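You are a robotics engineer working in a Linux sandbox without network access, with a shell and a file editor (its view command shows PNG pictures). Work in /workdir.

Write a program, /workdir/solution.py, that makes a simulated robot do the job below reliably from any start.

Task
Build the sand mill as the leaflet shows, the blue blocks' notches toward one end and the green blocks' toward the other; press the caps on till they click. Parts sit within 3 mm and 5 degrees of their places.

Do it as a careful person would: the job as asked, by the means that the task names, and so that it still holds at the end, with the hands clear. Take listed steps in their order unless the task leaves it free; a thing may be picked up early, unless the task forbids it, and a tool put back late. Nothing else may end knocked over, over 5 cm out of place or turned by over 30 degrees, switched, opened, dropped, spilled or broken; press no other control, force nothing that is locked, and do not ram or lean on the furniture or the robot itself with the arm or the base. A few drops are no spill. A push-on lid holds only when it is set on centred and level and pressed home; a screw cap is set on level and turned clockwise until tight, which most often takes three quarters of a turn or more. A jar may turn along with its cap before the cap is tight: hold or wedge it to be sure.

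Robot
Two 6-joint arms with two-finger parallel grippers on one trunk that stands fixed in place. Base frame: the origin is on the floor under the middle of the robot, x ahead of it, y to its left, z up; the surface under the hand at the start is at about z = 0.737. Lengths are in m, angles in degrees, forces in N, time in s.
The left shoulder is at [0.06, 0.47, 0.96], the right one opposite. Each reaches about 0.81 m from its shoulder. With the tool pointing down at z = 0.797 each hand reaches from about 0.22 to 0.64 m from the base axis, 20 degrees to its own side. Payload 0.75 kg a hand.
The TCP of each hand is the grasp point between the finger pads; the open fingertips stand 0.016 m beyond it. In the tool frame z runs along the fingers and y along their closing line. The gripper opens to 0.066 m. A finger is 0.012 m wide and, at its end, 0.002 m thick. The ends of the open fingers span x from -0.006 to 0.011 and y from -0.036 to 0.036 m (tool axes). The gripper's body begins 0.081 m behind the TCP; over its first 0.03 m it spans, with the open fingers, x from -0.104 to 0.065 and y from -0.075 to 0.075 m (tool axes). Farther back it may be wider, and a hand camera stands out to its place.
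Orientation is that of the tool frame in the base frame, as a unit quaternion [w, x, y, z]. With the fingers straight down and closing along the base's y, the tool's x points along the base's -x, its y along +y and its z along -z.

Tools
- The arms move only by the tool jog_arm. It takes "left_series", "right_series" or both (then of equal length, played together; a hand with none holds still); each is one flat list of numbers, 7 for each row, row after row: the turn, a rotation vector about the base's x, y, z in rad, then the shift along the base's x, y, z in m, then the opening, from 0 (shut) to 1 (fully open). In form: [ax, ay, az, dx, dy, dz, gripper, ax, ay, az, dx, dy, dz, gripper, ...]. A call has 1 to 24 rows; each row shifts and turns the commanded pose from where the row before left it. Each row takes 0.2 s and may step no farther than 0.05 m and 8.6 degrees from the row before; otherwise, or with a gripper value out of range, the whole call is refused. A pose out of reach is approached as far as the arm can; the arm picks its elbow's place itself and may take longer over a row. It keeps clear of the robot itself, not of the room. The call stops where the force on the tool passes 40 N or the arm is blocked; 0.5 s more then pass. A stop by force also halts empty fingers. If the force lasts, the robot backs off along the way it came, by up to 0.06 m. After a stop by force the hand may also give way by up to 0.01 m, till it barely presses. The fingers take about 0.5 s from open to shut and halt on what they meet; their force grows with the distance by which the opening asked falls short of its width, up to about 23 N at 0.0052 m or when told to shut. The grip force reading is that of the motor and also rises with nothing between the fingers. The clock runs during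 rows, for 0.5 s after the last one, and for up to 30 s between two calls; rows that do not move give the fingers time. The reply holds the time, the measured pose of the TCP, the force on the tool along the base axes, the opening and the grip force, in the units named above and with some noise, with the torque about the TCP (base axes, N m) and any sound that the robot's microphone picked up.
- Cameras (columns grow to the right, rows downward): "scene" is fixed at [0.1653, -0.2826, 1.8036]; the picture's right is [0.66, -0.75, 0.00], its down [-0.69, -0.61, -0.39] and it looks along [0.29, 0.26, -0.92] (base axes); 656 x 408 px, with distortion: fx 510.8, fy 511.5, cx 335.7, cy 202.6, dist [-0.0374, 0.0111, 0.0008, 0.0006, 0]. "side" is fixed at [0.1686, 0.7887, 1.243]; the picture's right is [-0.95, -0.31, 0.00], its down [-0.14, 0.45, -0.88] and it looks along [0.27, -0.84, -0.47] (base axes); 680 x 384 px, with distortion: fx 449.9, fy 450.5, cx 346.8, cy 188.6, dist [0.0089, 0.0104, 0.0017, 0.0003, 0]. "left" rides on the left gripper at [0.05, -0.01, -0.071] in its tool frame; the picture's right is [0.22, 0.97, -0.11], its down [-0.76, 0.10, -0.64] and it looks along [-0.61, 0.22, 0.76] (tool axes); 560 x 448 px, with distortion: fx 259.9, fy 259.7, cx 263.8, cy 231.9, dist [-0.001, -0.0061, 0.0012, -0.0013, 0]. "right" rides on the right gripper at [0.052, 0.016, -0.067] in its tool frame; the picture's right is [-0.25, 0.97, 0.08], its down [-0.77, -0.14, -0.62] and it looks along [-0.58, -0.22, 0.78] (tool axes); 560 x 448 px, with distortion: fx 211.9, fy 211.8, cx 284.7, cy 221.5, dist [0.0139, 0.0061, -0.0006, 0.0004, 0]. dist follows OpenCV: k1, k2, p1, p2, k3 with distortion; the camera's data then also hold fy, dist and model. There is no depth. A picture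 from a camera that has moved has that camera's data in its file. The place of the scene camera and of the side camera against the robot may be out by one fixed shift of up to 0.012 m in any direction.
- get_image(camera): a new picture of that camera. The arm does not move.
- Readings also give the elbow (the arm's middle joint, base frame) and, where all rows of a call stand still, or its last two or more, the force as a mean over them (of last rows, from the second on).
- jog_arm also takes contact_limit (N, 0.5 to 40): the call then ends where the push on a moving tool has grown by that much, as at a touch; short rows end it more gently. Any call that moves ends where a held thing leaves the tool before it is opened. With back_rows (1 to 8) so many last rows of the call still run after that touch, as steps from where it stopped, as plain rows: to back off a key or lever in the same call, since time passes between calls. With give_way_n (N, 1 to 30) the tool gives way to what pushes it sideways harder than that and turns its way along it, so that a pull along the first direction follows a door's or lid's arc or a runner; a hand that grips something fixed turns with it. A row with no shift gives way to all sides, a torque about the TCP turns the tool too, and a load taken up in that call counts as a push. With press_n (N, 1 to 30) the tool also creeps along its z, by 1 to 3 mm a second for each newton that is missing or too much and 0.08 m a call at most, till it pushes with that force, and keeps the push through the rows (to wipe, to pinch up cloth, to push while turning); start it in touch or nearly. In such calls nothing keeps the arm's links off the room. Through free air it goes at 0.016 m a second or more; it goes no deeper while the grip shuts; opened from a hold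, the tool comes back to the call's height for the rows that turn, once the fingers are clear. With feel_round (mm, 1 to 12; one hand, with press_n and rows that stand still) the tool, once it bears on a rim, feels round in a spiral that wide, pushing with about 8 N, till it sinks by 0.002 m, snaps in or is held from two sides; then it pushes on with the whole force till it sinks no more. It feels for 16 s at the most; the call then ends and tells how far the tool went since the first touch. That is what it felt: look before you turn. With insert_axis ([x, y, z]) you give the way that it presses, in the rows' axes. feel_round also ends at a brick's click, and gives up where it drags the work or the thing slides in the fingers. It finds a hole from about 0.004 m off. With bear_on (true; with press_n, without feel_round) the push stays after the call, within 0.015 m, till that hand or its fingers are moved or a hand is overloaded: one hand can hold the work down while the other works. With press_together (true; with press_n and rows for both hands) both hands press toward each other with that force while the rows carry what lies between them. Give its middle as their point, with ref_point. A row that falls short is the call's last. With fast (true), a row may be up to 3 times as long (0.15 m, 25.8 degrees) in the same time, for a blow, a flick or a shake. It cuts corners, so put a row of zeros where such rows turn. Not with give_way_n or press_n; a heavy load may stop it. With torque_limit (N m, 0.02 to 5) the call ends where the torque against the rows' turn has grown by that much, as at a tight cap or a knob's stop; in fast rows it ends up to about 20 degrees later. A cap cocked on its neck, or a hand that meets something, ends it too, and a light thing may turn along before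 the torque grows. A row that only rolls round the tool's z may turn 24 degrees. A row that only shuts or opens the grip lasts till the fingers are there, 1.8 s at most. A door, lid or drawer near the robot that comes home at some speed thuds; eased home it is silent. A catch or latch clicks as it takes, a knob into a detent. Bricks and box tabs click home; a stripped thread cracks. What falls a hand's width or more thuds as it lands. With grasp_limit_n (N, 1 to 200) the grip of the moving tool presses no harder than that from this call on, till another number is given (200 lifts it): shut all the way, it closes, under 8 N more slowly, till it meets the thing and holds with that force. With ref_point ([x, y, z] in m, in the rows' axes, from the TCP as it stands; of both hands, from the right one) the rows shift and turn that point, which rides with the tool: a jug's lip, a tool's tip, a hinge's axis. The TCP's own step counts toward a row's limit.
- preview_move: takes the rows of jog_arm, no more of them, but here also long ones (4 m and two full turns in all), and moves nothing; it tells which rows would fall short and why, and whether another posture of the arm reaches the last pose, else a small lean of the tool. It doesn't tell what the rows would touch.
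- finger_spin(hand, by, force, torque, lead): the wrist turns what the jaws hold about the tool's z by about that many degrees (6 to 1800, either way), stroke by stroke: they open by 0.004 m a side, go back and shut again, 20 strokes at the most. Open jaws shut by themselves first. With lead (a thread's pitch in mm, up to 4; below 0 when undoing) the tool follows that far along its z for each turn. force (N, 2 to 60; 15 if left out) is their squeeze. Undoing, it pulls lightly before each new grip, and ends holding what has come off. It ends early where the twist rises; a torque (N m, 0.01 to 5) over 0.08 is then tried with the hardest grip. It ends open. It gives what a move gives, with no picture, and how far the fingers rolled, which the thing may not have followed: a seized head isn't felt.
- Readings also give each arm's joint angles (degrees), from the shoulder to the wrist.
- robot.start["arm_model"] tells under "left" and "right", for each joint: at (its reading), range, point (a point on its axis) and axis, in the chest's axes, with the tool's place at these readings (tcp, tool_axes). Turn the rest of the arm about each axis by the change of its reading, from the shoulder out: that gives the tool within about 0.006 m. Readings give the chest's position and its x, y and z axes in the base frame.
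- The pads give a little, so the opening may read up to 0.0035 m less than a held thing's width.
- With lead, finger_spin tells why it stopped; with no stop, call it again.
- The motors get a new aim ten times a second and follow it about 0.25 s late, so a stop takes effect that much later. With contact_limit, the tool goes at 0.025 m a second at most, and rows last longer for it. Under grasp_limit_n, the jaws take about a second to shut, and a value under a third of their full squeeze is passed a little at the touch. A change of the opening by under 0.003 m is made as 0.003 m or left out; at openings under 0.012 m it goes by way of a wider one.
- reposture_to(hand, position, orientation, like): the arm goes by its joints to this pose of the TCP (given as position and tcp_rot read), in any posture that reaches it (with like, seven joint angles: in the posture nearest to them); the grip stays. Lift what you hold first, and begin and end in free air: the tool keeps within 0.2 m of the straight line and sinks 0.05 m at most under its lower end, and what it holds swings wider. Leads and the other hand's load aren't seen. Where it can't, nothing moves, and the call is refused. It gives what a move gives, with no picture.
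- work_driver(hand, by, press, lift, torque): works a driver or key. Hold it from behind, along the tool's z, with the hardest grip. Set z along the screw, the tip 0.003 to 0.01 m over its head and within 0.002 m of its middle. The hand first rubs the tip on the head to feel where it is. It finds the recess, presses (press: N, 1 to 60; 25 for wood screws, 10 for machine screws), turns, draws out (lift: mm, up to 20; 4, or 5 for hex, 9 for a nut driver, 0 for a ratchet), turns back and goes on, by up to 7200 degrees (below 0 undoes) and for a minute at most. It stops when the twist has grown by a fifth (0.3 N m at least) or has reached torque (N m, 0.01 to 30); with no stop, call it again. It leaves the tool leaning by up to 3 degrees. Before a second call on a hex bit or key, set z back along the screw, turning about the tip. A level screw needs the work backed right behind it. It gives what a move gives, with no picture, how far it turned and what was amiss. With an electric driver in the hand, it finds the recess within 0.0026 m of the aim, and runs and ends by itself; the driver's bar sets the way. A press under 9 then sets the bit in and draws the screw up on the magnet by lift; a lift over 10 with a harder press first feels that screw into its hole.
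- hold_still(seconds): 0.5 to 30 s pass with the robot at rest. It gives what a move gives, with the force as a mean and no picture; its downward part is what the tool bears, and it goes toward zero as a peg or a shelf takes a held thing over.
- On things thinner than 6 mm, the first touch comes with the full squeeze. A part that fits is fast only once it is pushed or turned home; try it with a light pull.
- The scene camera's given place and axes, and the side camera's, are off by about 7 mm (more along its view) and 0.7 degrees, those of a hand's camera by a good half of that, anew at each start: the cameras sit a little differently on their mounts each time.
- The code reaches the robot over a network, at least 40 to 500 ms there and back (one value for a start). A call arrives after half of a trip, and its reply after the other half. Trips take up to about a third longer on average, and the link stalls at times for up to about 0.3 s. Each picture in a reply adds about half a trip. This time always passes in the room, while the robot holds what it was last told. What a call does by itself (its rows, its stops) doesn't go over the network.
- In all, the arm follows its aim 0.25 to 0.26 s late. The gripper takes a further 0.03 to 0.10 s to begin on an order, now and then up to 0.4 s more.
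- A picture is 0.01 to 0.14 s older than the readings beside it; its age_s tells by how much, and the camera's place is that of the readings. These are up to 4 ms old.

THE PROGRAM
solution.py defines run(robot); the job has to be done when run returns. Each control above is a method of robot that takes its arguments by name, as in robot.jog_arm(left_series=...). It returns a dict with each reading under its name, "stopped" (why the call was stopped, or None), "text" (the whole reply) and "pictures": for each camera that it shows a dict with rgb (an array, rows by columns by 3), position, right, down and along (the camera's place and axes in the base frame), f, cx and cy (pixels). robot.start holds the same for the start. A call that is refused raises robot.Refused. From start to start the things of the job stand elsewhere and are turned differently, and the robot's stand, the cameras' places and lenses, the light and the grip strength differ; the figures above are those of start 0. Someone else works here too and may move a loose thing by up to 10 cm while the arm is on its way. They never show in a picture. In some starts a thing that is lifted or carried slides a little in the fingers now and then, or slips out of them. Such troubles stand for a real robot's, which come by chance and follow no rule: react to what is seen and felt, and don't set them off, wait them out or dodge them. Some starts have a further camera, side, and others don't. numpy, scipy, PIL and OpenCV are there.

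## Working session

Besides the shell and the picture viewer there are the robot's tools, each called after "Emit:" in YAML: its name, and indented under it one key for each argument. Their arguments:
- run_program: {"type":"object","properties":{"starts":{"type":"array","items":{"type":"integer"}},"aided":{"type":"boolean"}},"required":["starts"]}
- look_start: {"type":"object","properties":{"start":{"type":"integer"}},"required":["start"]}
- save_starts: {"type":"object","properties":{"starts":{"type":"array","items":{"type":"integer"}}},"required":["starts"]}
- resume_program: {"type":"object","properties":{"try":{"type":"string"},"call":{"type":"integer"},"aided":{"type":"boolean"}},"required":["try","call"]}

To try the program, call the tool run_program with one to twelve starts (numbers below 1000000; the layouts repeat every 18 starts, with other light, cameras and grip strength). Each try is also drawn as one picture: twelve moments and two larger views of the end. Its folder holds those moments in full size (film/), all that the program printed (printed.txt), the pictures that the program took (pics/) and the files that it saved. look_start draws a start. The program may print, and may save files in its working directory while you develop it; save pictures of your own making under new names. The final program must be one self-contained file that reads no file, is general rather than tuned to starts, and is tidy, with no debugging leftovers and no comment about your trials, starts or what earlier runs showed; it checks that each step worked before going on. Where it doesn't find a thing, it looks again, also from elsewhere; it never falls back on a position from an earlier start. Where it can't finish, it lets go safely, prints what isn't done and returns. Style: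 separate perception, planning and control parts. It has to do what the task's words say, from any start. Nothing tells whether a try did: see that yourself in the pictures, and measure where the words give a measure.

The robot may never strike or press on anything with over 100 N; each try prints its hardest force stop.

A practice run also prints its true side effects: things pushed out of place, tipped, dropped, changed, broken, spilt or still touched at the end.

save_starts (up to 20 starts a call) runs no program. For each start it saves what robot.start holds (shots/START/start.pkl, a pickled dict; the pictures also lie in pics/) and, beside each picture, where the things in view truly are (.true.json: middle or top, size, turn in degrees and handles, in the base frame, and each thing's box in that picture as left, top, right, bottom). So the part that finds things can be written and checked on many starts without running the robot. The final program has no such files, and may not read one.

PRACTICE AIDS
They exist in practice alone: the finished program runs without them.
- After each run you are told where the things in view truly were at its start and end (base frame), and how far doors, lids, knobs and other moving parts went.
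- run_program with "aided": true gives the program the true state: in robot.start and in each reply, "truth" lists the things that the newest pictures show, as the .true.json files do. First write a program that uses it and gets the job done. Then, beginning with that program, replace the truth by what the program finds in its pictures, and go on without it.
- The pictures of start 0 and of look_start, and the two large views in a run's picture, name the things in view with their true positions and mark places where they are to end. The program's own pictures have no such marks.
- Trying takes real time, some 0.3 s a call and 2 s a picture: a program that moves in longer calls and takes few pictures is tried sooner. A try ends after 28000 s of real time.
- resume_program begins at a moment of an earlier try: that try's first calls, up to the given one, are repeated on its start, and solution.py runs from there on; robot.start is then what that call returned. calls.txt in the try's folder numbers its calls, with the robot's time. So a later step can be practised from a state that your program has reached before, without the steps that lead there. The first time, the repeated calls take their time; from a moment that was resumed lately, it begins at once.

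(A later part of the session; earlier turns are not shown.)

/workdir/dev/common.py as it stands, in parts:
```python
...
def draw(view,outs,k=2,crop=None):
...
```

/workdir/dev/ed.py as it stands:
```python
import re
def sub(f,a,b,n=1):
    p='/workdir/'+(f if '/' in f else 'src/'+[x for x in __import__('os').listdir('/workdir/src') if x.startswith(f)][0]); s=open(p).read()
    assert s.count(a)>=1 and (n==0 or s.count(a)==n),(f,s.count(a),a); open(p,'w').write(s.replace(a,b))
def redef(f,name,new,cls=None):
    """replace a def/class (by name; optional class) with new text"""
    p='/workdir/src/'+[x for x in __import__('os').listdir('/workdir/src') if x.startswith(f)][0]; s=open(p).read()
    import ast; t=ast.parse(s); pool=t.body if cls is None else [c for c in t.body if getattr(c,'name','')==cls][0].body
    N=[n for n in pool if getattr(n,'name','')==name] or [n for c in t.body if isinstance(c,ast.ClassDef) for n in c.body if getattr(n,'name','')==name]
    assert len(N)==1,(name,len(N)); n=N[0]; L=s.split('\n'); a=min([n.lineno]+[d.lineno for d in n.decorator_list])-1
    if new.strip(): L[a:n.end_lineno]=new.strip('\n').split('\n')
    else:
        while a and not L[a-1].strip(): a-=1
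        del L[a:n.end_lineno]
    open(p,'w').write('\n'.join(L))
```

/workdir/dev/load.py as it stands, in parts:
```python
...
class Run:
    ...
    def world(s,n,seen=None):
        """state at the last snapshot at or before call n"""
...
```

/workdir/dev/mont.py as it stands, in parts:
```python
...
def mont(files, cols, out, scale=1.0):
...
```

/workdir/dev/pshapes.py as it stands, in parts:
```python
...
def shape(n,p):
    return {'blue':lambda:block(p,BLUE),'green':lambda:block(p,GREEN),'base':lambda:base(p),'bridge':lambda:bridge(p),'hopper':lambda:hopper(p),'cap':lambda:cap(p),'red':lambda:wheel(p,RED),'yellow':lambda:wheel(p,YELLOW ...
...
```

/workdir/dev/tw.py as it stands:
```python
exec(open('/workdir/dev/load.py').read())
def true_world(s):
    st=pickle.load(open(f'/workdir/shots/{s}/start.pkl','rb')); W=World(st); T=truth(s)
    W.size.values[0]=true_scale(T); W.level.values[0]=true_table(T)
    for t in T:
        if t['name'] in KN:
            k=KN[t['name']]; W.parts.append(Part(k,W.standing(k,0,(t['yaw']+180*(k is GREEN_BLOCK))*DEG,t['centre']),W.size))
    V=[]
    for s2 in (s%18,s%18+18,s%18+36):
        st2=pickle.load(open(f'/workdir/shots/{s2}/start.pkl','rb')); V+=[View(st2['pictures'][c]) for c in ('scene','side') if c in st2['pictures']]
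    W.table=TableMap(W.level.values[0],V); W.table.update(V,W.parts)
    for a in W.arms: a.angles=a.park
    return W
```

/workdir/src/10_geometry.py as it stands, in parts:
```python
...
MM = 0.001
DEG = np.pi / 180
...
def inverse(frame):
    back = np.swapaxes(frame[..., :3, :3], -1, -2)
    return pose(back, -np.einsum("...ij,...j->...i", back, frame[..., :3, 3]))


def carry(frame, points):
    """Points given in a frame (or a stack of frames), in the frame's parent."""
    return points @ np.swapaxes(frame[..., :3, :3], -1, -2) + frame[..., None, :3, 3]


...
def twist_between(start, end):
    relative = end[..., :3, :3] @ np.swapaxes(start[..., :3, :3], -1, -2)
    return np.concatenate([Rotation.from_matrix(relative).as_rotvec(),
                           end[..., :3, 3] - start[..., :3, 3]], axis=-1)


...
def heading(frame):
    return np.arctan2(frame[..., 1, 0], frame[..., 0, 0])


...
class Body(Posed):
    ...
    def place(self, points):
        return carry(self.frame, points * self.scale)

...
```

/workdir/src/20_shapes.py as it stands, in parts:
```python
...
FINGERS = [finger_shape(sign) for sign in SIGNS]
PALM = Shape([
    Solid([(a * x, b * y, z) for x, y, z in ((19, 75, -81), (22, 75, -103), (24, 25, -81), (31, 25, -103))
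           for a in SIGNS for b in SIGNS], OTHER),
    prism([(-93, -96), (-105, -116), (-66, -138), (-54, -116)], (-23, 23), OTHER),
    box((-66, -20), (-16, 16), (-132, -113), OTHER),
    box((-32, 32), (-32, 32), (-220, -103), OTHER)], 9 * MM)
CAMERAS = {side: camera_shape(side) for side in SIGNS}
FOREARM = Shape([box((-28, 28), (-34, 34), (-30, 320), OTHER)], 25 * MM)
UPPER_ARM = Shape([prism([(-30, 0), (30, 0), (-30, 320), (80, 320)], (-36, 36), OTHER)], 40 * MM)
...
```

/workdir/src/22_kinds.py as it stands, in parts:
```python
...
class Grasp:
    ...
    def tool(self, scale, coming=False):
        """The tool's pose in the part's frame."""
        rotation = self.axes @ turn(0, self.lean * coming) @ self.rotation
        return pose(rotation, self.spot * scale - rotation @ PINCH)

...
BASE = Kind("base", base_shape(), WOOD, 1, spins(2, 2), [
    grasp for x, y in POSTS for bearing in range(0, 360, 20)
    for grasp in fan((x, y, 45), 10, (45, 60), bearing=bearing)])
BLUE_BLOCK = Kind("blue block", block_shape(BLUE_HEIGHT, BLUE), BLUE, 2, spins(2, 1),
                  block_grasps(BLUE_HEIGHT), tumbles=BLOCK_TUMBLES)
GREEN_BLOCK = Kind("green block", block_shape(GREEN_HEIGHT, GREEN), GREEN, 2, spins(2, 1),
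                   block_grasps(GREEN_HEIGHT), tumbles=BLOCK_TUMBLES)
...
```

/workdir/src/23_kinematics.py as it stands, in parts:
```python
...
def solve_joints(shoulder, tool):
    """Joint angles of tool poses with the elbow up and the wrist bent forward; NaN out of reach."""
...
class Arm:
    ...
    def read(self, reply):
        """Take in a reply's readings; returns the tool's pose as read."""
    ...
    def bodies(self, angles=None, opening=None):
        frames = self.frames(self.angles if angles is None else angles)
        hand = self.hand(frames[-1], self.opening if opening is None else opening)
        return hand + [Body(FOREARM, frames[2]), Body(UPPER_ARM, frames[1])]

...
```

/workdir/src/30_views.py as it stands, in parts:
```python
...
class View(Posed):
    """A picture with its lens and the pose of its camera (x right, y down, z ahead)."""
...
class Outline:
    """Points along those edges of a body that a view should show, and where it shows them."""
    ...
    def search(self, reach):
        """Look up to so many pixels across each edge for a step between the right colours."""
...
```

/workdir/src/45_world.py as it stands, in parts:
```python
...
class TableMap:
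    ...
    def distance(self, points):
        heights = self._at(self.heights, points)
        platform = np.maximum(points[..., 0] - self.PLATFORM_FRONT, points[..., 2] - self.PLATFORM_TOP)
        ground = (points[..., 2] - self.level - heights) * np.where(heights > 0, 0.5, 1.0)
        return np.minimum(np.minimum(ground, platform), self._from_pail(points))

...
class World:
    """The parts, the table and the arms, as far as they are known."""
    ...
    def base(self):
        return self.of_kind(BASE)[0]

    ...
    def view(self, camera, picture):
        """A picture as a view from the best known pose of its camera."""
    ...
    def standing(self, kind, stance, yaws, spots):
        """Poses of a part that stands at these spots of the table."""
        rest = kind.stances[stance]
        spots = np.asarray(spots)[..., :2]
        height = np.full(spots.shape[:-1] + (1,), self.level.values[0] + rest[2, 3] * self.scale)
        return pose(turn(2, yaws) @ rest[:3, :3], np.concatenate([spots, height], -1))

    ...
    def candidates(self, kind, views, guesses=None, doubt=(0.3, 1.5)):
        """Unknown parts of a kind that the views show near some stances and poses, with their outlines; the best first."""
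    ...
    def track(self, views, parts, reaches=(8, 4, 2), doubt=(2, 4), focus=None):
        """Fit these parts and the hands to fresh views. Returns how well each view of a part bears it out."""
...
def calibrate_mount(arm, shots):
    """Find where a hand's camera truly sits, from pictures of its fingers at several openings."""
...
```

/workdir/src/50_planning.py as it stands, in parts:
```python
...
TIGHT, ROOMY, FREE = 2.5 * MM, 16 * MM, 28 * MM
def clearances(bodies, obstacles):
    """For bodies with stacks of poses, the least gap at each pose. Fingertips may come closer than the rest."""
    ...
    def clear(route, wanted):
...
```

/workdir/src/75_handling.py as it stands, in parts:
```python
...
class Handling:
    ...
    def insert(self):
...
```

```bash
cd /workdir && export OMP_NUM_THREADS=1 OPENBLAS_NUM_THREADS=1 && cat > /tmp/q.py <<'E'
exec(open('/workdir/dev/load.py').read())
R=Run('35_7211'); W,_,_=R.world(R.snaps[0]['n']); W0=World(R.start); a=W.arms[1]; given=W0.arms[1].mount
d='runs/034_start7211/pics/'
def P(f): return {**json.load(open(f[:-4]+'.json')),'rgb':cv2.imread(f)[:,:,::-1]}
F=sorted(glob.glob(d+'0*_right.png')); print([os.path.basename(f)[:3] for f in F])
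ops=[R.log[i-1][2]['right_grip_width'] for i,l in enumerate(R.log[:70]) if l[0]=='get_image' and l[1]['camera']=='right']; print(ops)
b=W0.arms[1]; print(calibrate_mount(b,[(P(f),o) for f,o in list(zip(F[1:],ops))[5:8]]),twist_between(given,b.mount)*U)
ims=[]
for n in (172,174,176,205,207,209,238,240,242):
    v=View(P(d+'%d_right.png'%n),W.paints); tool=v.frame@inverse(given); an=solve_joints(a.shoulder,tool); a.angles=an; a.opening=0.035
    v=W.view('right',P(d+'%d_right.png'%n)); v.robot=[]; W.parts=[]
    if n in (172,205,238): p=W.candidates(BLUE_BLOCK,[v])[0][0]; a.slack=np.zeros(6)
    W.parts=[p]; m=W.track([v],[p],(12,6,3,2)); h=inverse(p.frame)@a.tool()
    print(n,np.round(m[p],2),'block',p.frame[:3,3]*1000,round(heading(p.frame)/DEG,1),'tcp in block',h[:3,3]*1000,'y',h[:3,1],'slack',a.slack*U)
    if n in (174,176,242):
        O=[Outline(v,p,[],4)]; O[0].search(2); v.clear[:]=1; fs=a.bodies()[:2]; O+=[Outline(v,f,fs,4) for f in fs]; [o.search(2) for o in O[1:]]; ims.append(draw(v,O,2)[:560,320:760])
mont(ims,3,'out/a.png')
E
python3 /tmp/q.py
```

```text
['000', '049', '053', '057', '062', '066', '068', '070', '073', '076', '080', '089', '091', '095', '099']
[0.0659, 0.0659, 0.0659, 0.0659, 0.0659, 0.0215, 0.0437, 0.0655, 0.0655, 0.0655]
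True [ 0.02 -0.36  0.05 -5.42 -0.75  3.59]
172 [0.97] block [327.17 222.99 739.53] -79.5 tcp in block [ 51.59  -2.71 122.11] y [ 0.01 -1.    0.  ] slack [-0.28 -0.09 -0.   -0.   -0.01 -0.78]
174 [0.96] block [326.92 223.33 739.54] -79.5 tcp in block [55.27  1.02 88.37] y [ 0. -1. -0.] slack [-0.34 -0.03 -0.    0.02 -0.03 -1.37]
176 [0.88] block [326.93 223.84 739.49] -79.4 tcp in block [53.82 12.94 70.39] y [-0.02 -1.   -0.02] slack [-0.21  0.06 -0.    0.01 -0.07 -1.05]
205 [0.95] block [327.46 222.91 739.55] -80.0 tcp in block [ 52.84  -3.39 132.96] y [ 0.01 -1.   -0.  ] slack [-0.23 -0.07  0.   -0.01 -0.02 -1.05]
207 [0.94] block [326.9  223.12 739.51] -80.1 tcp in block [57.   -0.51 91.61] y [ 0. -1. -0.] slack [-0.29 -0.03  0.    0.04 -0.03 -1.13]
209 [0.86] block [327.03 223.81 739.49] -80.0 tcp in block [57.96 10.45 70.34] y [-0.02 -1.   -0.01] slack [-0.21  0.08  0.    0.02 -0.08 -0.91]
238 [0.94] block [327.18 223.16 739.53] -80.0 tcp in block [ 53.96  -5.15 121.32] y [ 0.01 -1.    0.  ] slack [-0.26 -0.09  0.   -0.02 -0.06 -0.64]
240 [0.97] block [327.15 223.24 739.55] -80.2 tcp in block [56.09 -1.2  82.47] y [ 0.01 -1.    0.  ] slack [-0.23  0.    0.01 -0.01 -0.05 -1.51]
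242 [0.94] block [327.59 223.55 739.51] -78.1 tcp in block [62.82  5.74 43.51] y [-0.05 -1.    0.  ] slack [-0.11  0.08 -0.05 -0.05 -0.06 -1.51]
```

View /workdir/out/a.png

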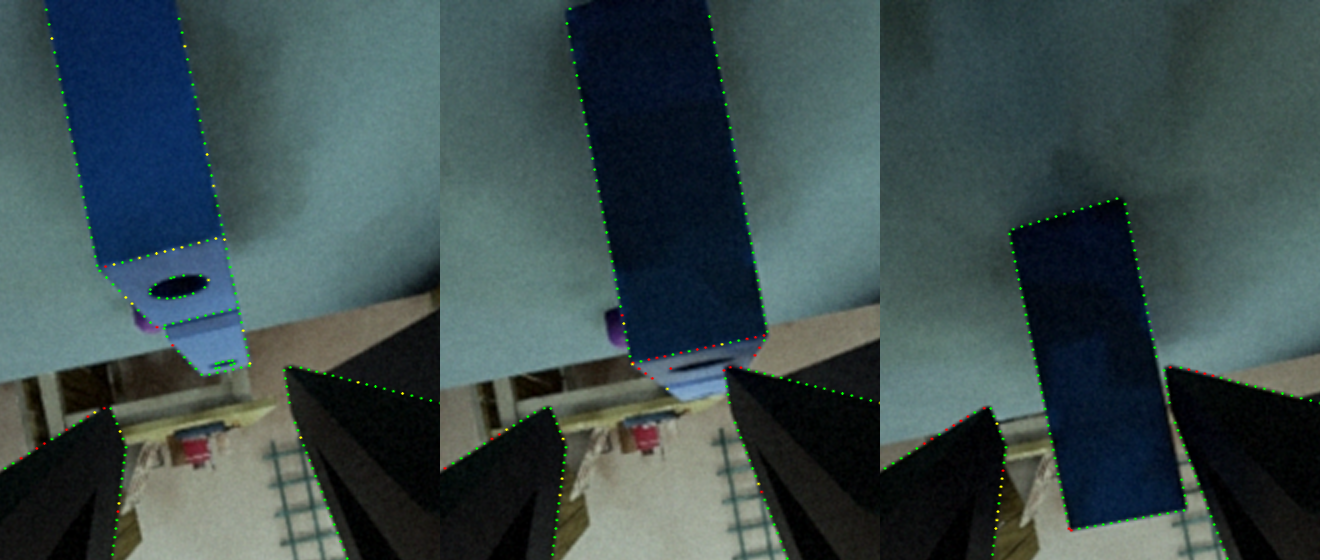

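```bash
cd /workdir && export OMP_NUM_THREADS=1 OPENBLAS_NUM_THREADS=1 && cat > /tmp/q2.py <<'E'
exec(open('/workdir/dev/load.py').read())
R=Run('35_7211'); W,_,_=R.world(R.snaps[0]['n']); W0=World(R.start); a=W.arms[1]; given=W0.arms[1].mount
d='runs/034_start7211/pics/'
def P(f): return {**json.load(open(f[:-4]+'.json')),'rgb':cv2.imread(f)[:,:,::-1]}
W.base.frame=W.standing(BASE,0,159*DEG,(0.346,-0.082))
for n in (172,174,176,207,209,240,242):
    v=View(P(d+'%d_right.png'%n),W.paints); tool=v.frame@inverse(given); a.angles=solve_joints(a.shoulder,tool); a.opening=0.035
    pts=[b.place(b.shape.skin) for b in a.bodies()]
    print(n,(a.angles/DEG).round(1),'platform',[int(1000*np.maximum(p[:,0]-.185,p[:,2]-.84).min()) for p in pts[2:5]],'parts',[int(1000*min(q.distance(p).min() for q in W.parts if q.kind is not BLUE_BLOCK)) for p in pts[2:5]])
E
python3 /tmp/q2.py; sed -n '/^def clearances/,/^def line/p' src/50_planning.py; sed -n '/^def reach_costs/,/^class /p' src/50_planning.py; grep -h "out of reach\|itself\|keeps clear" runs/0[23]*/log.txt | cut -c1-200 | head
```

```text
172 [ 58.   56.8  52.7  60.2  38.2 -80.5] platform [85, 142, 125] parts [25, 51, 27]
174 [ 57.5  60.   53.3  65.3  36.6 -87. ] platform [89, 146, 109] parts [21, 51, 9]
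176 [ 56.9  63.8  50.6  69.3  35.2 -91.3] platform [99, 155, 101] parts [26, 51, 2]
207 [ 57.7  58.7  55.1  64.6  35.8 -86.2] platform [87, 143, 113] parts [16, 51, 8]
209 [ 56.9  62.3  53.4  70.   34.4 -91.6] platform [96, 152, 106] parts [22, 51, 5]
240 [ 57.7  59.8  54.8  66.1  35.5 -87.8] platform [86, 142, 106] parts [17, 51, 8]
242 [ 56.9  64.5  53.2  69.5  34.  -92.1] platform [95, 151, 90] parts [14, 51, 3]
def clearances(bodies, obstacles):
    """For bodies with stacks of poses, the least gap at each pose. Fingertips may come closer than the rest."""
    count = len(bodies[0].frame)
    if count > 100:
        return np.concatenate([clearances([body.at(body.frame[first:first + 100]) for body in bodies], obstacles)
                               for first in range(0, count, 100)])
    least = np.full(count, Shape.RANGE)
    for body in bodies:
        reach = norm(body.shape.high - body.shape.low) * body.scale / 2 + FREE
        middles, tips = body.middle, (body.shape in FINGERS) * (body.shape.skin[:, 2] > -15 * MM)
        skin = body.place(body.shape.skin)
        for obstacle in obstacles:
            near = obstacle.rough_distance(middles) < reach
            if near.any():
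                gaps = obstacle.distance(skin[near])
                least[near] = np.minimum(least[near], (gaps + tips * np.minimum(2.5 * gaps, 9 * MM)).min(1))
    return least


def folds(arm, angles):
    """For each posture, whether the hand would come too near its own arm."""
    frames = arm.frames(angles)
    corners = np.vstack([solid.corners for solid in PALM.solids[:-1]])
    return np.minimum(*(shape.distance(carry(inverse(frames[link]) @ frames[-1], corners)).min(-1)
                        for shape, link in ((UPPER_ARM, 1), (FOREARM, 2)))) < 12 * MM


def strain(angles):
    """How awkward postures are to work in; infinite where they leave no room to correct."""
    _, shoulder, elbow, roll, bend, spin = np.moveaxis(angles / DEG, -1, 0)
    excess = np.array([(55 - elbow) / 27, (40 - bend) / 26, (bend - 102) / 18, (abs(roll) - 85) / 80,
                       (abs(spin) - 143) / 22, (shoulder - 50) / 19.3]).clip(0)
    return np.where(np.all(excess < 1, 0), 5 * np.sum(excess ** 2, 0), np.inf)


def surroundings(world, *without):
    return [world.table] + [part for part in world.parts if part not in without]


def line(arm, tool, offset, spacing=15 * MM):
def reach_costs(arm, tools, openings, rise, table):
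    """How awkward it is for an arm to take these tool poses over the table and to rise from them."""
    costs = np.full(tools.shape[:-2], np.inf)
    wrists = tools[..., :3, 3] - JOINT_LINKS[5, 2] * tools[..., :3, 2]
    tips = tools[..., 2, 3] + (tools[..., 2, :3] @ FINGERTIP.T).min(-1) - abs(tools[..., 2, 1]) * openings / 2
    likely = (tools[..., 2, 2] < -0.25) & (tips > table.level + 0.9 * MM) & (norm(wrists - arm.shoulder[:3, 3]) < 0.62)
    costs[likely] = np.maximum(*(strain(arm.solve(shifted(tools[likely], height * UP))) for height in (0, rise)))
    low = np.isfinite(costs) & (tools[..., 2, 2] > -0.9)
    costs[low] += np.where(table.distance(carry(tools[low], PALM.corners)).min(1) > 8 * MM, 0.0, np.inf)
    return costs


class Transfer:
```

```bash
cd /workdir && export OMP_NUM_THREADS=1 OPENBLAS_NUM_THREADS=1; grep -h "^FOREARM\|^UPPER_ARM\|^TIGHT\|^FREE\|TIGHT.* = " -A1 src/*.py | grep -v '^$\|^--'; sed -n '/def skin/,/^class /p' src/10_geometry.py | head -24; sed -n '/^def way_out/,/^# ===/p' src/50_planning.py; sed -n '/Whether the best symmetry/,/^def /p' src/50_planning.py; cat > /tmp/q3.py <<'E'
exec(open('/workdir/dev/load.py').read())
from scipy.spatial import cKDTree
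for n,s in (('fing',FINGERS[0]),('palm',PALM),('cam',CAMERAS[1]),('fore',FOREARM),('upper',UPPER_ARM),('green',GREEN_BLOCK.shape),('base',BASE.shape)):
    p=np.argwhere(abs(s.field)<=1.01*MM)*s.CELL+s.low-s.RANGE; d=cKDTree(s.skin).query(p)[0]; print(n,len(s.skin),np.percentile(d,[50,90,100])*1000)
E
python3 /tmp/q3.py
```

```text
FOREARM = Shape([box((-28, 28), (-34, 34), (-30, 320), OTHER)], 25 * MM)
UPPER_ARM = Shape([prism([(-30, 0), (30, 0), (-30, 320), (80, 320)], (-36, 36), OTHER)], 40 * MM)
FULL_OPENING = 66 * MM
TIGHT, ROOMY, FREE = 2.5 * MM, 16 * MM, 28 * MM
    def skin(self):
        """Points spread over the surface, corners and edges first."""
        edges = np.vstack([solid.edges for solid in self.solids])
        faces = np.argwhere(abs(self.field) <= self.CELL / 2) * self.CELL + self.low - self.RANGE
        points = np.vstack([self.corners, np.linspace(edges[:, 0], edges[:, 1], 30).reshape(-1, 3), faces])
        points = points[self.distance(points) > -self.CELL]
        return points[np.unique(np.floor(points / self.spacing), axis=0, return_index=True)[1]]


class Numbers:
def way_out(arm, tool, opening, obstacles, least=TIGHT):
    """The straight way on which the open hand best leaves a place, and its smallest gaps summed up as a cost."""
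    back = -tool[:3, 2]
    best, cheapest = None, np.inf
    for direction in (back, unit(back + UP), UP, unit(back * (1, 1, 0.3)))[:1 if back[2] > 0.98 else 4]:
        path = passable(arm, line(arm, tool, 180 * MM * direction))
        if len(path) < 4:
            continue
        gaps = clearances(arm.bodies(path[:6], opening), obstacles)
        if gaps.min() >= least and gaps[3:].max() < FREE and len(path) > 6:
            gaps = np.append(gaps, clearances(arm.bodies(path[6:], opening), obstacles))
        end = 3 + np.minimum(gaps[3:], FREE).argmax()
        cost = 0.2 * crowding(gaps[1:end + 1].clip(TIGHT)).sum() + 3 * max(0.0, 1 - gaps[end] / FREE)
        if gaps[:end + 1].min() >= least and gaps[end] >= ROOMY and cost < cheapest - 0.1:
            best, cheapest = path[:end + 1], cost
        if cheapest < 0.6:
            break
    return best, cheapest


# =====================================================================================
        """Whether the best symmetry for a pose, arm and grasp has been checked; if not, it is now."""
        choice = self.best(*index)
        if choice in self.ways:
            return True
        self.ways[choice], cost = self._check(*choice)
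        self.costs[choice] = self.reach[choice] + cost
        self.least[index] = self.costs[index].min()
        return False

    def _check(self, place, hand, grasp, symmetry):
        arm, tool, opening = self.world.arms[hand], self.frames[place] @ self.grips[grasp, symmetry], self.openings[grasp]
        others = surroundings(self.world, self.part)
        everything = others if self.grasps[grasp].snug else others + [self.part.at(self.frames[place])]
        column = line(arm, tool, self.rise * UP, 20 * MM)
        if not np.isfinite(strain(column)).all() or folds(arm, column).any():
            return None, np.inf
        if clearances(arm.bodies(column[:1], opening), everything)[0] < TIGHT:
            return None, np.inf
        gap = clearances(arm.bodies(column, opening), others).min()
        way, cost = way_out(arm, tool, opening, everything) if gap >= TIGHT else (None, np.inf)
        return way, cost + crowding(gap)


def crowding(gap):
fing 514 [2.   3.32 5.21]
palm 888 [4.  6.  9.4]
cam 165 [2.   3.03 4.46]
fore 188 [10.   15.62 25.06]
upper 56 [19.7  33.59 52.35]
green 662 [2.83 4.47 7.21]
base 804 [ 4.39  6.38 10.52]
```

```bash
cd /workdir && export OMP_NUM_THREADS=1 OPENBLAS_NUM_THREADS=1; grep -n "RANGE" src/10_geometry.py | head -8; sed -n '/^class Body/,$p' src/10_geometry.py | grep -A3 "def distance\|def rough"; cat > /tmp/e.py <<'E'
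import sys; sys.path.insert(0,'dev')
from ed import *
sub('50','''                least[near] = np.minimum(least[near], (gaps + tips * np.minimum(2.5 * gaps, 9 * MM)).min(1))
''','''                gaps = (gaps + tips * np.minimum(2.5 * gaps, 9 * MM)).min(1)
                if body.shape in (FOREARM, UPPER_ARM) and isinstance(obstacle, Part) and gaps.min() < FREE + 4 * MM:
                    # a thin post may poke between the few points of a link's skin
                    inward = carry(inverse(body.frame[near]), obstacle.place(obstacle.shape.skin))
                    gaps = np.minimum(gaps, body.shape.distance(inward).min(1) - 4 * MM)
                least[near] = np.minimum(least[near], gaps)
''')
E
python3 /tmp/e.py; cat >> /tmp/q2.py <<'E'
    print('   now',(clearances(a.bodies(a.angles[None])[4:],[W.base])*1000).round(1))
E
python3 /tmp/q2.py | grep now | tr '\n' ' '; sed -n 1,12p dev/sim.py | cut -c1-200
```

```text
135:    RANGE = 50 * MM
146:        """A grid of the distances to the surface, negative inside, good up to RANGE."""
147:        ticks = [np.arange(low - self.RANGE, high + self.RANGE + self.CELL, self.CELL, dtype=np.float32)
150:        field = np.full([len(tick) for tick in ticks], self.RANGE, np.float32)
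159:        cells = np.moveaxis((points - (self.low - self.RANGE)) / self.CELL, -1, 0)
169:        faces = np.argwhere(abs(self.field) <= self.CELL / 2) * self.CELL + self.low - self.RANGE
    def distance(self, points):
        return self.scale * self.shape.distance((points - self.frame[:3, 3]) @ (self.frame[:3, :3] / self.scale))

    def rough_distance(self, points):
        local = (points - self.frame[:3, 3]) @ self.frame[:3, :3]
        return norm(local - local.clip(self.shape.low * self.scale, self.shape.high * self.scale))

   now [24.]    now [-5.9]    now [-10.6]    now [-2.4]    now [-10.1]    now [-10.5]    now [-12.6] exec(open('/workdir/dev/tw.py').read())
def desc(W,t):
    a=np.arccos(-(t.part.frame@t.symmetry@t.grasp.tool(W.scale))[2,2])/DEG; b=np.arccos(-(t.goal@t.grasp.tool(W.scale))[2,2])/DEG
    return '%s%s%s(%.0f %d>%d%s)'%('' if t.seat else '*',t.part.kind.name[:3],t.arm.name[0].upper(),t.cost,a,b,'s'*t.grasp.snug+'l'*bool(t.grasp.lean))
def do(W,t):
    a=t.arm; o=t.grasp.opening(W.scale); a.opening=o; G=t.grasp.tool(W.scale); f=desc(W,t)
    if plan_path(W,a,t.way_in[0]) is None: f+='!in'
    if t.part.kind is not BASE:
        t.part.frame=t.part.frame@t.symmetry; a.angles=a.solve(shifted(t.part.frame@t.grasp.tool(W.scale,True),t.lift*UP)); a.load=t.part; a.hold=inverse(G); a.opening=t.grasp.width
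        if plan_path(W,a,a.solve(shifted(t.goal@G,t.rise*UP))) is None: f+='!carry'
    a.load=None; goal=t.goal; t.part.frame=goal if t.seat else t.place; t.part.seat=t.seat; t.part.fast|=bool(t.seat); t.part.stance=W.stance_of(t.part); W.carry_loads()
    way,_=way_out(a,goal@G,o,surroundings(W,t.grasp.snug and t.part)); a.angles=way[-1]; a.opening=o
```

```bash
cd /workdir && ls -la && cmp solution.py old/final_a.py && echo same && diff -r src old/src_ctx10b; ls dev; cat /tmp/lint.py | head -50
```

```text
total 176
drwxr-xr-x  11 agent agent   4096 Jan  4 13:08 .
drwxr-xr-x  22 root  root    4096 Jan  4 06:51 ..
drwxr-xr-x   2 agent agent   4096 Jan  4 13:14 cache
drwxr-xr-x   2 agent agent   4096 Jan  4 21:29 dev
drwxr-xr-x  11 agent agent   4096 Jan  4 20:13 old
drwxr-xr-x   2 agent agent   4096 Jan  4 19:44 out
drwxr-xr-x   2 agent agent   4096 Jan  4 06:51 pics
drwxr-xr-x 125 agent agent   4096 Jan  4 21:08 runs
drwxr-xr-x  58 agent agent   4096 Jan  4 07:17 shots
-rw-r--r--   1 agent agent 133949 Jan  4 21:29 solution.py
drwxr-xr-x   2 agent agent   4096 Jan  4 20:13 src
drwxr-xr-x   3 agent agent   4096 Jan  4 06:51 start0
same
Only in src: 00_header.py
diff -r src/22_kinds.py old/src_ctx10b/22_kinds.py
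69,70c69
<     return [Grasp((0, 0, radius), 36, pitch, 0, lean=lean)
<             for lean in (0, -25, 25) for pitch in range(-30, 31, 30 if lean else 6)]
---
>     return [Grasp((0, 0, radius), 36, pitch, 0, lean=lean) for lean in (0, -25, 25) for pitch in range(-30, 31, 30 if lean else 6)]
Only in src: 23_kinematics.py
diff -r src/30_views.py old/src_ctx10b/30_views.py
267,268c267
<         outlines = [Outline(view, body, bodies, 3.0 if focus is None and body.shape is not CAP.shape else 1.5)
<                     for view, body in pairs]
---
>         outlines = [Outline(view, body, bodies, 3.0 if focus is None and body.shape is not CAP.shape else 1.5) for view, body in pairs]
Only in old/src_ctx10b: 40_kinematics.py
diff -r src/45_world.py old/src_ctx10b/45_world.py
398,399c398
<                      if norm(part.middle - base.middle) < 0.1
<                      and abs(wrap(heading(part.frame) - heading(base.frame), np.pi)) < 15 * DEG]
---
>                      if norm(part.middle - base.middle) < 0.1 and abs(wrap(heading(part.frame) - heading(base.frame), np.pi)) < 15 * DEG]
diff -r src/50_planning.py old/src_ctx10b/50_planning.py
25,30c25
<                 gaps = (gaps + tips * np.minimum(2.5 * gaps, 9 * MM)).min(1)
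<                 if body.shape in (FOREARM, UPPER_ARM) and isinstance(obstacle, Part) and gaps.min() < FREE + 4 * MM:
<                     # a thin post may poke between the few points of a link's skin
<                     inward = carry(inverse(body.frame[near]), obstacle.place(obstacle.shape.skin))
<                     gaps = np.minimum(gaps, body.shape.distance(inward).min(1) - 4 * MM)
<                 least[near] = np.minimum(least[near], gaps)
---
>                 least[near] = np.minimum(least[near], (gaps + tips * np.minimum(2.5 * gaps, 9 * MM)).min(1))
146,147c141,142
<             bodies = arm.hand(self.frames @ self.grips[grasp, symmetry], self.openings[grasp])
<             self.costs[0, hand, grasp, symmetry] += 1.3 * crowding(clearances(bodies, surroundings(world, part)))
---
>             gaps = clearances(arm.hand(self.frames @ self.grips[grasp, symmetry], self.openings[grasp]), surroundings(world, part))
>             self.costs[0, hand, grasp, symmetry] += 1.3 * crowding(gaps)
425,426c420
<              + 0.3 * np.nan_to_num(norm(postures - arm.angles))
<              + sum(3 * (sights @ unit(eye - focus)) ** 4 for eye in other_eyes))
---
>              + 0.3 * np.nan_to_num(norm(postures - arm.angles)) + sum(3 * (sights @ unit(eye - focus)) ** 4 for eye in other_eyes))
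diff -r src/60_control.py old/src_ctx10b/60_control.py
46,48c46,47
<         aims = np.concatenate([
<             slide(start, end, int(norm(twist_between(start, end).reshape(2, 3) / self.LONGEST_ROW).max()) + 2)[1:]
<             for start, end in zip([self.command, *aims], aims)])
---
>         aims = np.concatenate([slide(start, end, int(norm(twist_between(start, end).reshape(2, 3) / self.LONGEST_ROW).max()) + 2)[1:]
>                                for start, end in zip([self.command, *aims], aims)])
diff -r src/70_crew.py old/src_ctx10b/70_crew.py
101d100
<         room = Body(ROOM, pose(None, spot), Numbers(radius / ROOM.high[0]))
105c104
<                                          [view.frame[:3, 3] for view in views], [room])
---
>                                          [view.frame[:3, 3] for view in views], [Body(ROOM, pose(None, spot), Numbers(radius / ROOM.high[0]))])
armerr.py
armerr2.py
boot.py
build.py
cam.py
col2.py
col3.py
colours.py
common.py
dr.sh
drop.json
drop.py
ed.py
exp_cam.py
exp_desc.py
exp_fric.py
exp_fric2.py
exp_nudge.py
exp_survey.py
fit_base.py
fit_fingers.py
fit_hand.py
fit_parts.py
fit_parts2.py
fit_parts3.py
fp0.py
fric.py
fv.py
hooks.py
joints.py
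kin0.py
lg.sh
lib0.py
load.py
mkcache.py
mkworld.py
mont.py
ov.py
par.sh
plot.py
pshapes.py
resume.py
show.py
sim.py
sum.py
svy.py
t_ball.py
t_bias.py
t_cap.py
t_caps.py
t_col.py
t_dark.py
t_fall.py
t_fall2.py
t_far.py
t_fix.py
t_hue.py
t_lat.py
t_match.py
t_mem.py
t_miss.py
t_notch.py
t_nudge.py
t_plan.py
t_red.py
t_reg.py
t_reg2.py
t_seat.py
t_stock.py
t_survey.py
t_tint.py
trk.py
tw.py
import ast,re,collections
s=open('/workdir/solution.py').read(); t=ast.parse(s)
words=collections.Counter(n.id for n in ast.walk(t) if isinstance(n,ast.Name) and isinstance(n.ctx,ast.Load))+collections.Counter(n.attr for n in ast.walk(t) if isinstance(n,ast.Attribute) and isinstance(n.ctx,ast.Load))
for n in ast.walk(t):
    if isinstance(n,(ast.FunctionDef,ast.ClassDef)) and not words[n.name] and not n.name.startswith('__'): print('unused def',n.name)
    if isinstance(n,ast.Attribute) and isinstance(n.ctx,ast.Store) and not words[n.attr]: print('unused attr',n.attr)
    if isinstance(n,(ast.Import,ast.ImportFrom)):
        for a in n.names:
            if not words[a.asname or a.name]: print('unused import',a.name)
    if isinstance(n,ast.FunctionDef):
        loads={x.id for x in ast.walk(n) if isinstance(x,ast.Name) and isinstance(x.ctx,ast.Load)}
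        for x in ast.walk(n):
            if isinstance(x,ast.Name) and isinstance(x.ctx,ast.Store) and x.id not in loads and x.id!='_': print('unused local',n.name,x.id)
        for a in n.args.args:
            if a.arg not in loads and a.arg!='self': print('unused arg',n.name,a.arg)
for n in t.body:
    if isinstance(n,ast.Assign):
        for x in ast.walk(n):
            if isinstance(x,ast.Name) and isinstance(x.ctx,ast.Store) and not words[x.id]: print('unused global',x.id)
print('longest',sorted(map(len,s.split('\n')))[-5:],sum(len(l)>130 for l in s.split('\n')))
```

```bash
cd /workdir && sed -n 1,80p src/50_planning.py; cat dev/t_plan.py | head -60; cat dev/build.py
```

```text
# =====================================================================================
# Planning: free paths
# =====================================================================================

TIGHT, ROOMY, FREE = 2.5 * MM, 16 * MM, 28 * MM


def clearances(bodies, obstacles):
    """For bodies with stacks of poses, the least gap at each pose. Fingertips may come closer than the rest."""
    count = len(bodies[0].frame)
    if count > 100:
        return np.concatenate([clearances([body.at(body.frame[first:first + 100]) for body in bodies], obstacles)
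                               for first in range(0, count, 100)])
    least = np.full(count, Shape.RANGE)
    for body in bodies:
        reach = norm(body.shape.high - body.shape.low) * body.scale / 2 + FREE
        middles, tips = body.middle, (body.shape in FINGERS) * (body.shape.skin[:, 2] > -15 * MM)
        skin = body.place(body.shape.skin)
        for obstacle in obstacles:
            near = obstacle.rough_distance(middles) < reach
            if near.any():
                gaps = obstacle.distance(skin[near])
                gaps = (gaps + tips * np.minimum(2.5 * gaps, 9 * MM)).min(1)
                if body.shape in (FOREARM, UPPER_ARM) and isinstance(obstacle, Part) and gaps.min() < FREE + 4 * MM:
                    # a thin post may poke between the few points of a link's skin
                    inward = carry(inverse(body.frame[near]), obstacle.place(obstacle.shape.skin))
                    gaps = np.minimum(gaps, body.shape.distance(inward).min(1) - 4 * MM)
                least[near] = np.minimum(least[near], gaps)
    return least


def folds(arm, angles):
    """For each posture, whether the hand would come too near its own arm."""
    frames = arm.frames(angles)
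    corners = np.vstack([solid.corners for solid in PALM.solids[:-1]])
    return np.minimum(*(shape.distance(carry(inverse(frames[link]) @ frames[-1], corners)).min(-1)
                        for shape, link in ((UPPER_ARM, 1), (FOREARM, 2)))) < 12 * MM


def strain(angles):
    """How awkward postures are to work in; infinite where they leave no room to correct."""
    _, shoulder, elbow, roll, bend, spin = np.moveaxis(angles / DEG, -1, 0)
    excess = np.array([(55 - elbow) / 27, (40 - bend) / 26, (bend - 102) / 18, (abs(roll) - 85) / 80,
                       (abs(spin) - 143) / 22, (shoulder - 50) / 19.3]).clip(0)
    return np.where(np.all(excess < 1, 0), 5 * np.sum(excess ** 2, 0), np.inf)


def surroundings(world, *without):
    return [world.table] + [part for part in world.parts if part not in without]


def line(arm, tool, offset, spacing=15 * MM):
    """Joint angles along a straight shift of the tool."""
    return arm.solve(shifted(tool, np.linspace(0, offset, int(norm(offset) / spacing) + 2)))


def passable(arm, path):
    """A path as far as the arm can follow it."""
    return path[np.logical_and.accumulate(np.isfinite(path).all(1) & ~folds(arm, np.nan_to_num(path)))]


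def plan_path(world, arm, goal):
    """Waypoints that take an arm and its load to a posture, clear of everything; None if there are none."""
    obstacles = surroundings(world, arm.load) + world.other(arm).bodies()
    ends = np.array([arm.angles, goal])

    def gaps(angles):
        load = [arm.load.at(arm.tool(angles) @ arm.hold)] if arm.load else []
        return clearances(arm.bodies(angles) + load, obstacles)

    def spans(route):
        tools = arm.tool(np.array(route))
        return norm(np.diff(tools[:, :3, 3], axis=0)) + 0.08 * norm(np.diff(route, axis=0))

    def clear(route, wanted):
        marks = np.append(0, np.cumsum(spans(route)))
        for spacing in (80 * MM, 12 * MM):
            along = np.linspace(0, marks[-1], int(marks[-1] / spacing) + 3)
exec(open('/workdir/dev/sim.py').read())
os.environ['FRESH']='1'; stages(int(sys.argv[1]))
import sys,glob,time,os
# build.py [final] [extra files...]
a=sys.argv[1:]; s=''.join(open(f).read() for f in sorted(glob.glob('/workdir/src/*.py')))
if a[:1]!=['final']:
    tag=time.strftime('%d%H%M%S'); s+=''.join(open('/workdir/dev/'+f+'.py').read() for f in a+['hooks'])+f'BUILD="{tag}"\n'
    os.makedirs('/workdir/old/builds',exist_ok=True); open(f'/workdir/old/builds/{tag}.py','w').write(s)
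open('/workdir/solution.py','w').write(s); compile(s,'solution.py','exec'); print(len(s.splitlines()),'lines')
```

```bash
cd /workdir && cat dev/sim.py | head -120
```

```text
exec(open('/workdir/dev/tw.py').read())
def desc(W,t):
    a=np.arccos(-(t.part.frame@t.symmetry@t.grasp.tool(W.scale))[2,2])/DEG; b=np.arccos(-(t.goal@t.grasp.tool(W.scale))[2,2])/DEG
    return '%s%s%s(%.0f %d>%d%s)'%('' if t.seat else '*',t.part.kind.name[:3],t.arm.name[0].upper(),t.cost,a,b,'s'*t.grasp.snug+'l'*bool(t.grasp.lean))
def do(W,t):
    a=t.arm; o=t.grasp.opening(W.scale); a.opening=o; G=t.grasp.tool(W.scale); f=desc(W,t)
    if plan_path(W,a,t.way_in[0]) is None: f+='!in'
    if t.part.kind is not BASE:
        t.part.frame=t.part.frame@t.symmetry; a.angles=a.solve(shifted(t.part.frame@t.grasp.tool(W.scale,True),t.lift*UP)); a.load=t.part; a.hold=inverse(G); a.opening=t.grasp.width
        if plan_path(W,a,a.solve(shifted(t.goal@G,t.rise*UP))) is None: f+='!carry'
    a.load=None; goal=t.goal; t.part.frame=goal if t.seat else t.place; t.part.seat=t.seat; t.part.fast|=bool(t.seat); t.part.stance=W.stance_of(t.part); W.carry_loads()
    way,_=way_out(a,goal@G,o,surroundings(W,t.grasp.snug and t.part)); a.angles=way[-1]; a.opening=o
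    if plan_path(W,a,a.park) is None: f+='!out'
    a.angles=a.park; return f+('' if t.seat else 's%d'%t.part.stance)
def fill(W,P,seat,most=14):
    out=[]
    for k in range(most):
        t=P.next_transfer(seat)
        if t is None: return out+['!FAIL']
        out.append(do(W,t))
        if t.seat: return out
    return out+['!LOOP']
def save(W): return [(p.frame,p.seat,p.fast,p.stance) for p in W.parts]
def restore(W,S):
    for p,x in zip(W.parts,S): p.frame,p.seat,p.fast,p.stance=x
def stages(s):
    """cached states before each seat is filled"""
    W=true_world(s); f='/workdir/out/stages%d.pkl'%s
    if not os.path.exists(f) or os.environ.get('FRESH'):
        P=Planner(W); S=[]; out=[]; t0=time.time()
        for seat in LEAFLET:
            while True:
                st=[(a,None if b is None else LEAFLET.index(b),c,d) for a,b,c,d in save(W)]
                t=P.next_transfer(seat); out.append(do(W,t))
                if t.seat: S.append((st,W.parts.index(t.part))); break
        print(s,*out,'t%d'%(time.time()-t0)); pickle.dump(S,open(f,'wb'))
    return W,[([(a,None if b is None else LEAFLET[b],c,d) for a,b,c,d in st],i) for st,i in pickle.load(open(f,'rb'))]
```

```bash
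cd /workdir && export OMP_NUM_THREADS=1 OPENBLAS_NUM_THREADS=1 && head -20 dev/tw.py; cat dev/par.sh; (for s in 0 2 4 6 8 10 12 14 16; do timeout 250 python3 dev/t_plan.py $s; done > /tmp/pa.txt 2>&1 &) ; for s in 1 3 5 7 9 11 13 15 17; do timeout 250 python3 dev/t_plan.py $s; done > /tmp/pb.txt 2>&1; cat /tmp/pa.txt /tmp/pb.txt
```

```text
exec(open('/workdir/dev/load.py').read())
def true_world(s):
    st=pickle.load(open(f'/workdir/shots/{s}/start.pkl','rb')); W=World(st); T=truth(s)
    W.size.values[0]=true_scale(T); W.level.values[0]=true_table(T)
    for t in T:
        if t['name'] in KN:
            k=KN[t['name']]; W.parts.append(Part(k,W.standing(k,0,(t['yaw']+180*(k is GREEN_BLOCK))*DEG,t['centre']),W.size))
    V=[]
    for s2 in (s%18,s%18+18,s%18+36):
        st2=pickle.load(open(f'/workdir/shots/{s2}/start.pkl','rb')); V+=[View(st2['pictures'][c]) for c in ('scene','side') if c in st2['pictures']]
    W.table=TableMap(W.level.values[0],V); W.table.update(V,W.parts)
    for a in W.arms: a.angles=a.park
    return W
#!/bin/bash
# par.sh script args... : runs script on each arg, two at a time
export OMP_NUM_THREADS=1 OPENBLAS_NUM_THREADS=1; S=$1; shift; rm -f /tmp/par_*; i=100
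for a in "$@"; do i=$((i+1)); echo "python3 $S $a > /tmp/par_$i 2>&1"; done | xargs -P 2 -I{} bash -c "{}"; cat /tmp/par_*
0 *basL(3 60>60)s0 bluL(5 48>48) bluL(7 29>29) redR(4 6>4) greL(1 14>14) greL(8 40>40l) yelR(1 12>18) briR(2 0>0) capL(2 0>0) capL(3 15>15) capL(4 34>34) capL(4 34>34) hopR(1 14>14) t7
2 *basR(2 45>45)s0 bluR(8 30>30) *bluL(12 30>30)s0 bluL(3 56>56) redR(4 0>4) greL(2 48>48) *greL(10 29>29)s0 greR(2 30>30) yelR(2 7>12) briR(2 0>0) capL(4 34>34) capL(4 34>34) capL(5 45>45) capL(5 45>45) hopR(1 0>0) t10
4 *basL(5 45>45)s0 bluL(3 48>48) *bluL(10 14>14)s0 bluL(3 48>48) redR(4 6>4) greL(2 30>30) greL(3 40>40) yelR(2 7>17) briR(2 15>15) capL(3 0>0) capL(4 34>34) capL(4 34>34) capL(11 45>45) hopR(1 14>14) t7
6 *bluL(2 14>14)s0 *bluL(5 30>30)s0 *greL(3 0>0)s0 *basR(4 45>45)s0 *basR(1 45>45)s0 bluL(3 56>56) *bluL(9 0>0)s0 bluL(3 56>56) redR(4 0>11) greL(2 40>40) greL(1 15>15) yelR(1 8>3) briR(2 0>0) capL(4 34>34) capL(3 15>15) capL(3 15>15) capL(3 15>15) hopR(2 14>14) t14
8 *basR(1 45>45)s0 bluL(4 48>48) bluL(7 48>48) redR(3 0>4) greL(3 44>44) greL(2 30>30) yelR(1 7>12) briR(2 15>15) capL(4 34>34) capL(3 15>15) capL(4 45>45) capL(5 34>34) hopR(1 0>0) t8
10 *greR(7 29>29)s0 *capL(6 0>0)s0 *basR(1 45>45)s0 *bluL(10 0>0)s0 bluL(4 48>48) *bluL(11 15>15)s0 bluL(3 56>56) redR(3 0>4) greL(2 30>30) greL(2 40>40) yelR(1 8>18) briR(1 0>0) capL(2 0>0) capL(4 34>34) capL(4 34>34) capL(4 34>34) hopR(1 0>0) t15
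12 *capL(3 0>0)s0 *basL(5 60>60)s0 bluL(4 56>56) bluL(4 56>56) redR(3 0>4) greL(1 14>14) greL(12 24>24l) yelR(1 8>18) briR(1 0>0) capL(2 0>0) capL(2 0>0) capL(2 15>15) capL(3 29>29) hopR(1 15>15) t10
14 *basR(1 45>45)s0 bluR(13 40>40) *bluL(18 0>0l)s0 bluL(4 56>56) redR(2 0>4) greL(2 14>14) *greL(9 29>29)s0 greL(2 30>30) yelR(1 8>18) briR(1 0>0) capL(2 0>0) capL(2 15>15) capL(3 29>29) capL(4 34>34) hopR(1 0>0) t11
16 *basR(1 45>45)s0 bluL(3 48>48) *bluL(9 14>14)s0 bluL(3 56>56) redR(3 6>4) greL(2 0>0) greL(3 40>40) yelR(2 8>18) briR(5 29>29) capL(2 0>0) capL(4 34>34) capL(4 34>34) capL(5 34>34) hopR(1 0>0) t8
1 *basR(1 45>45)s0 bluL(4 40>40) bluL(9 29>29) redR(4 6>9) greL(3 30>30) *greL(7 15>15)s0 greL(2 30>30) yelR(2 8>3) briR(2 0>0) capR(3 0>0) capL(4 34>34) capL(5 45>45) capL(4 34>34) hopR(1 14>14) t9
3 *bluL(11 0>0)s0 bluL(5 56>56) *bluL(12 15>15)s0 bluL(5 56>56) redR(3 0>4) greL(3 29>29) *greL(9 30>30)s0 greL(2 29>29) yelR(1 6>1) briR(2 14>14) capL(4 45>45) capL(4 34>34) capL(4 34>34) capL(3 15>15) hopR(1 14>14) t10
5 *basR(1 45>45)s0 bluL(10 29>29) *bluR(14 15>15)s0 bluR(4 56>56) redR(3 0>4) greR(1 15>15) *greL(17 0>0l)s0 greL(2 40>40) yelR(1 8>18) briR(1 0>0) capL(3 15>15) capL(4 34>34) capL(4 45>45) capR(5 34>34) hopR(1 0>0) t11
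7 *bluL(2 0>0)s0 *basR(1 45>45)s0 *bluL(9 14>14)s0 bluL(3 48>48) *bluL(10 30>30)s0 bluL(3 48>48) redR(3 0>4) greL(1 14>14) *greR(7 30>30)s0 greR(1 0>0) yelR(1 8>18) briR(2 15>15) capL(2 0>0) capL(4 34>34) capL(4 34>34) capR(5 34>34) hopR(1 0>0) t13
9 *basR(2 45>45)s0 bluL(3 48>48) *bluR(18 14>14)s0 bluR(8 48>48) redR(3 0>11) greR(1 0>0) greR(3 14>14) yelR(1 1>6) briR(1 0>0) capL(3 50>50) capL(3 29>29) capL(3 15>15) capL(2 15>15) hopR(1 14>14) t8
11 *greL(2 14>14)s0 *greL(3 14>14)s0 *basR(5 45>45)s0 *bluL(9 0>0)s0 bluL(3 56>56) *bluL(9 0>0)s0 bluL(3 48>48) redR(2 0>4) greL(2 30>30) greL(7 44>44) yelR(1 8>18) briR(1 0>0) capL(3 15>15) capL(4 34>34) capL(4 34>34) capL(4 45>45) hopR(1 0>0) t13
13 *greL(2 14>14)s0 *basR(1 45>45)s0 bluL(3 56>56) bluL(4 48>48) redR(3 0>5) greL(2 30>30) greL(10 40>40l) yelR(1 18>19) briR(2 15>15) capL(3 15>15) capL(4 34>35) capL(4 34>35) capL(4 45>45) hopR(1 0>0) t9
15 bluL(3 48>48) bluL(11 40>40l) redR(4 6>4) greR(3 0>0) greL(6 56>56) yelR(2 7>17) briR(2 0>0) capL(4 34>34) capL(4 34>34) capL(4 34>34) capL(5 45>45) hopR(1 0>0) t8
17 *greL(2 0>0)s0 *greL(3 30>30)s0 *basR(1 45>45)s0 bluL(5 30>30) *bluL(9 0>0)s0 bluL(3 56>56) redR(4 6>9) greL(2 29>29) greL(2 0>0) yelR(2 0>6) briR(2 0>0) capL(4 34>34) capL(4 34>34) capL(4 34>34) capL(6 34>34) hopR(1 0>0) t12
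```

```bash
cd /workdir && python3 dev/build.py final && python3 /tmp/lint.py && cp solution.py old/final_b.py && cp -r src old/src_ctx11a && diff solution.py old/final_a.py
```

```text
2633 lines
longest [128, 128, 129, 129, 130] 0
1539,1544c1539
<                 gaps = (gaps + tips * np.minimum(2.5 * gaps, 9 * MM)).min(1)
<                 if body.shape in (FOREARM, UPPER_ARM) and isinstance(obstacle, Part) and gaps.min() < FREE + 4 * MM:
<                     # a thin post may poke between the few points of a link's skin
<                     inward = carry(inverse(body.frame[near]), obstacle.place(obstacle.shape.skin))
<                     gaps = np.minimum(gaps, body.shape.distance(inward).min(1) - 4 * MM)
<                 least[near] = np.minimum(least[near], gaps)
---
>                 least[near] = np.minimum(least[near], (gaps + tips * np.minimum(2.5 * gaps, 9 * MM)).min(1))
```

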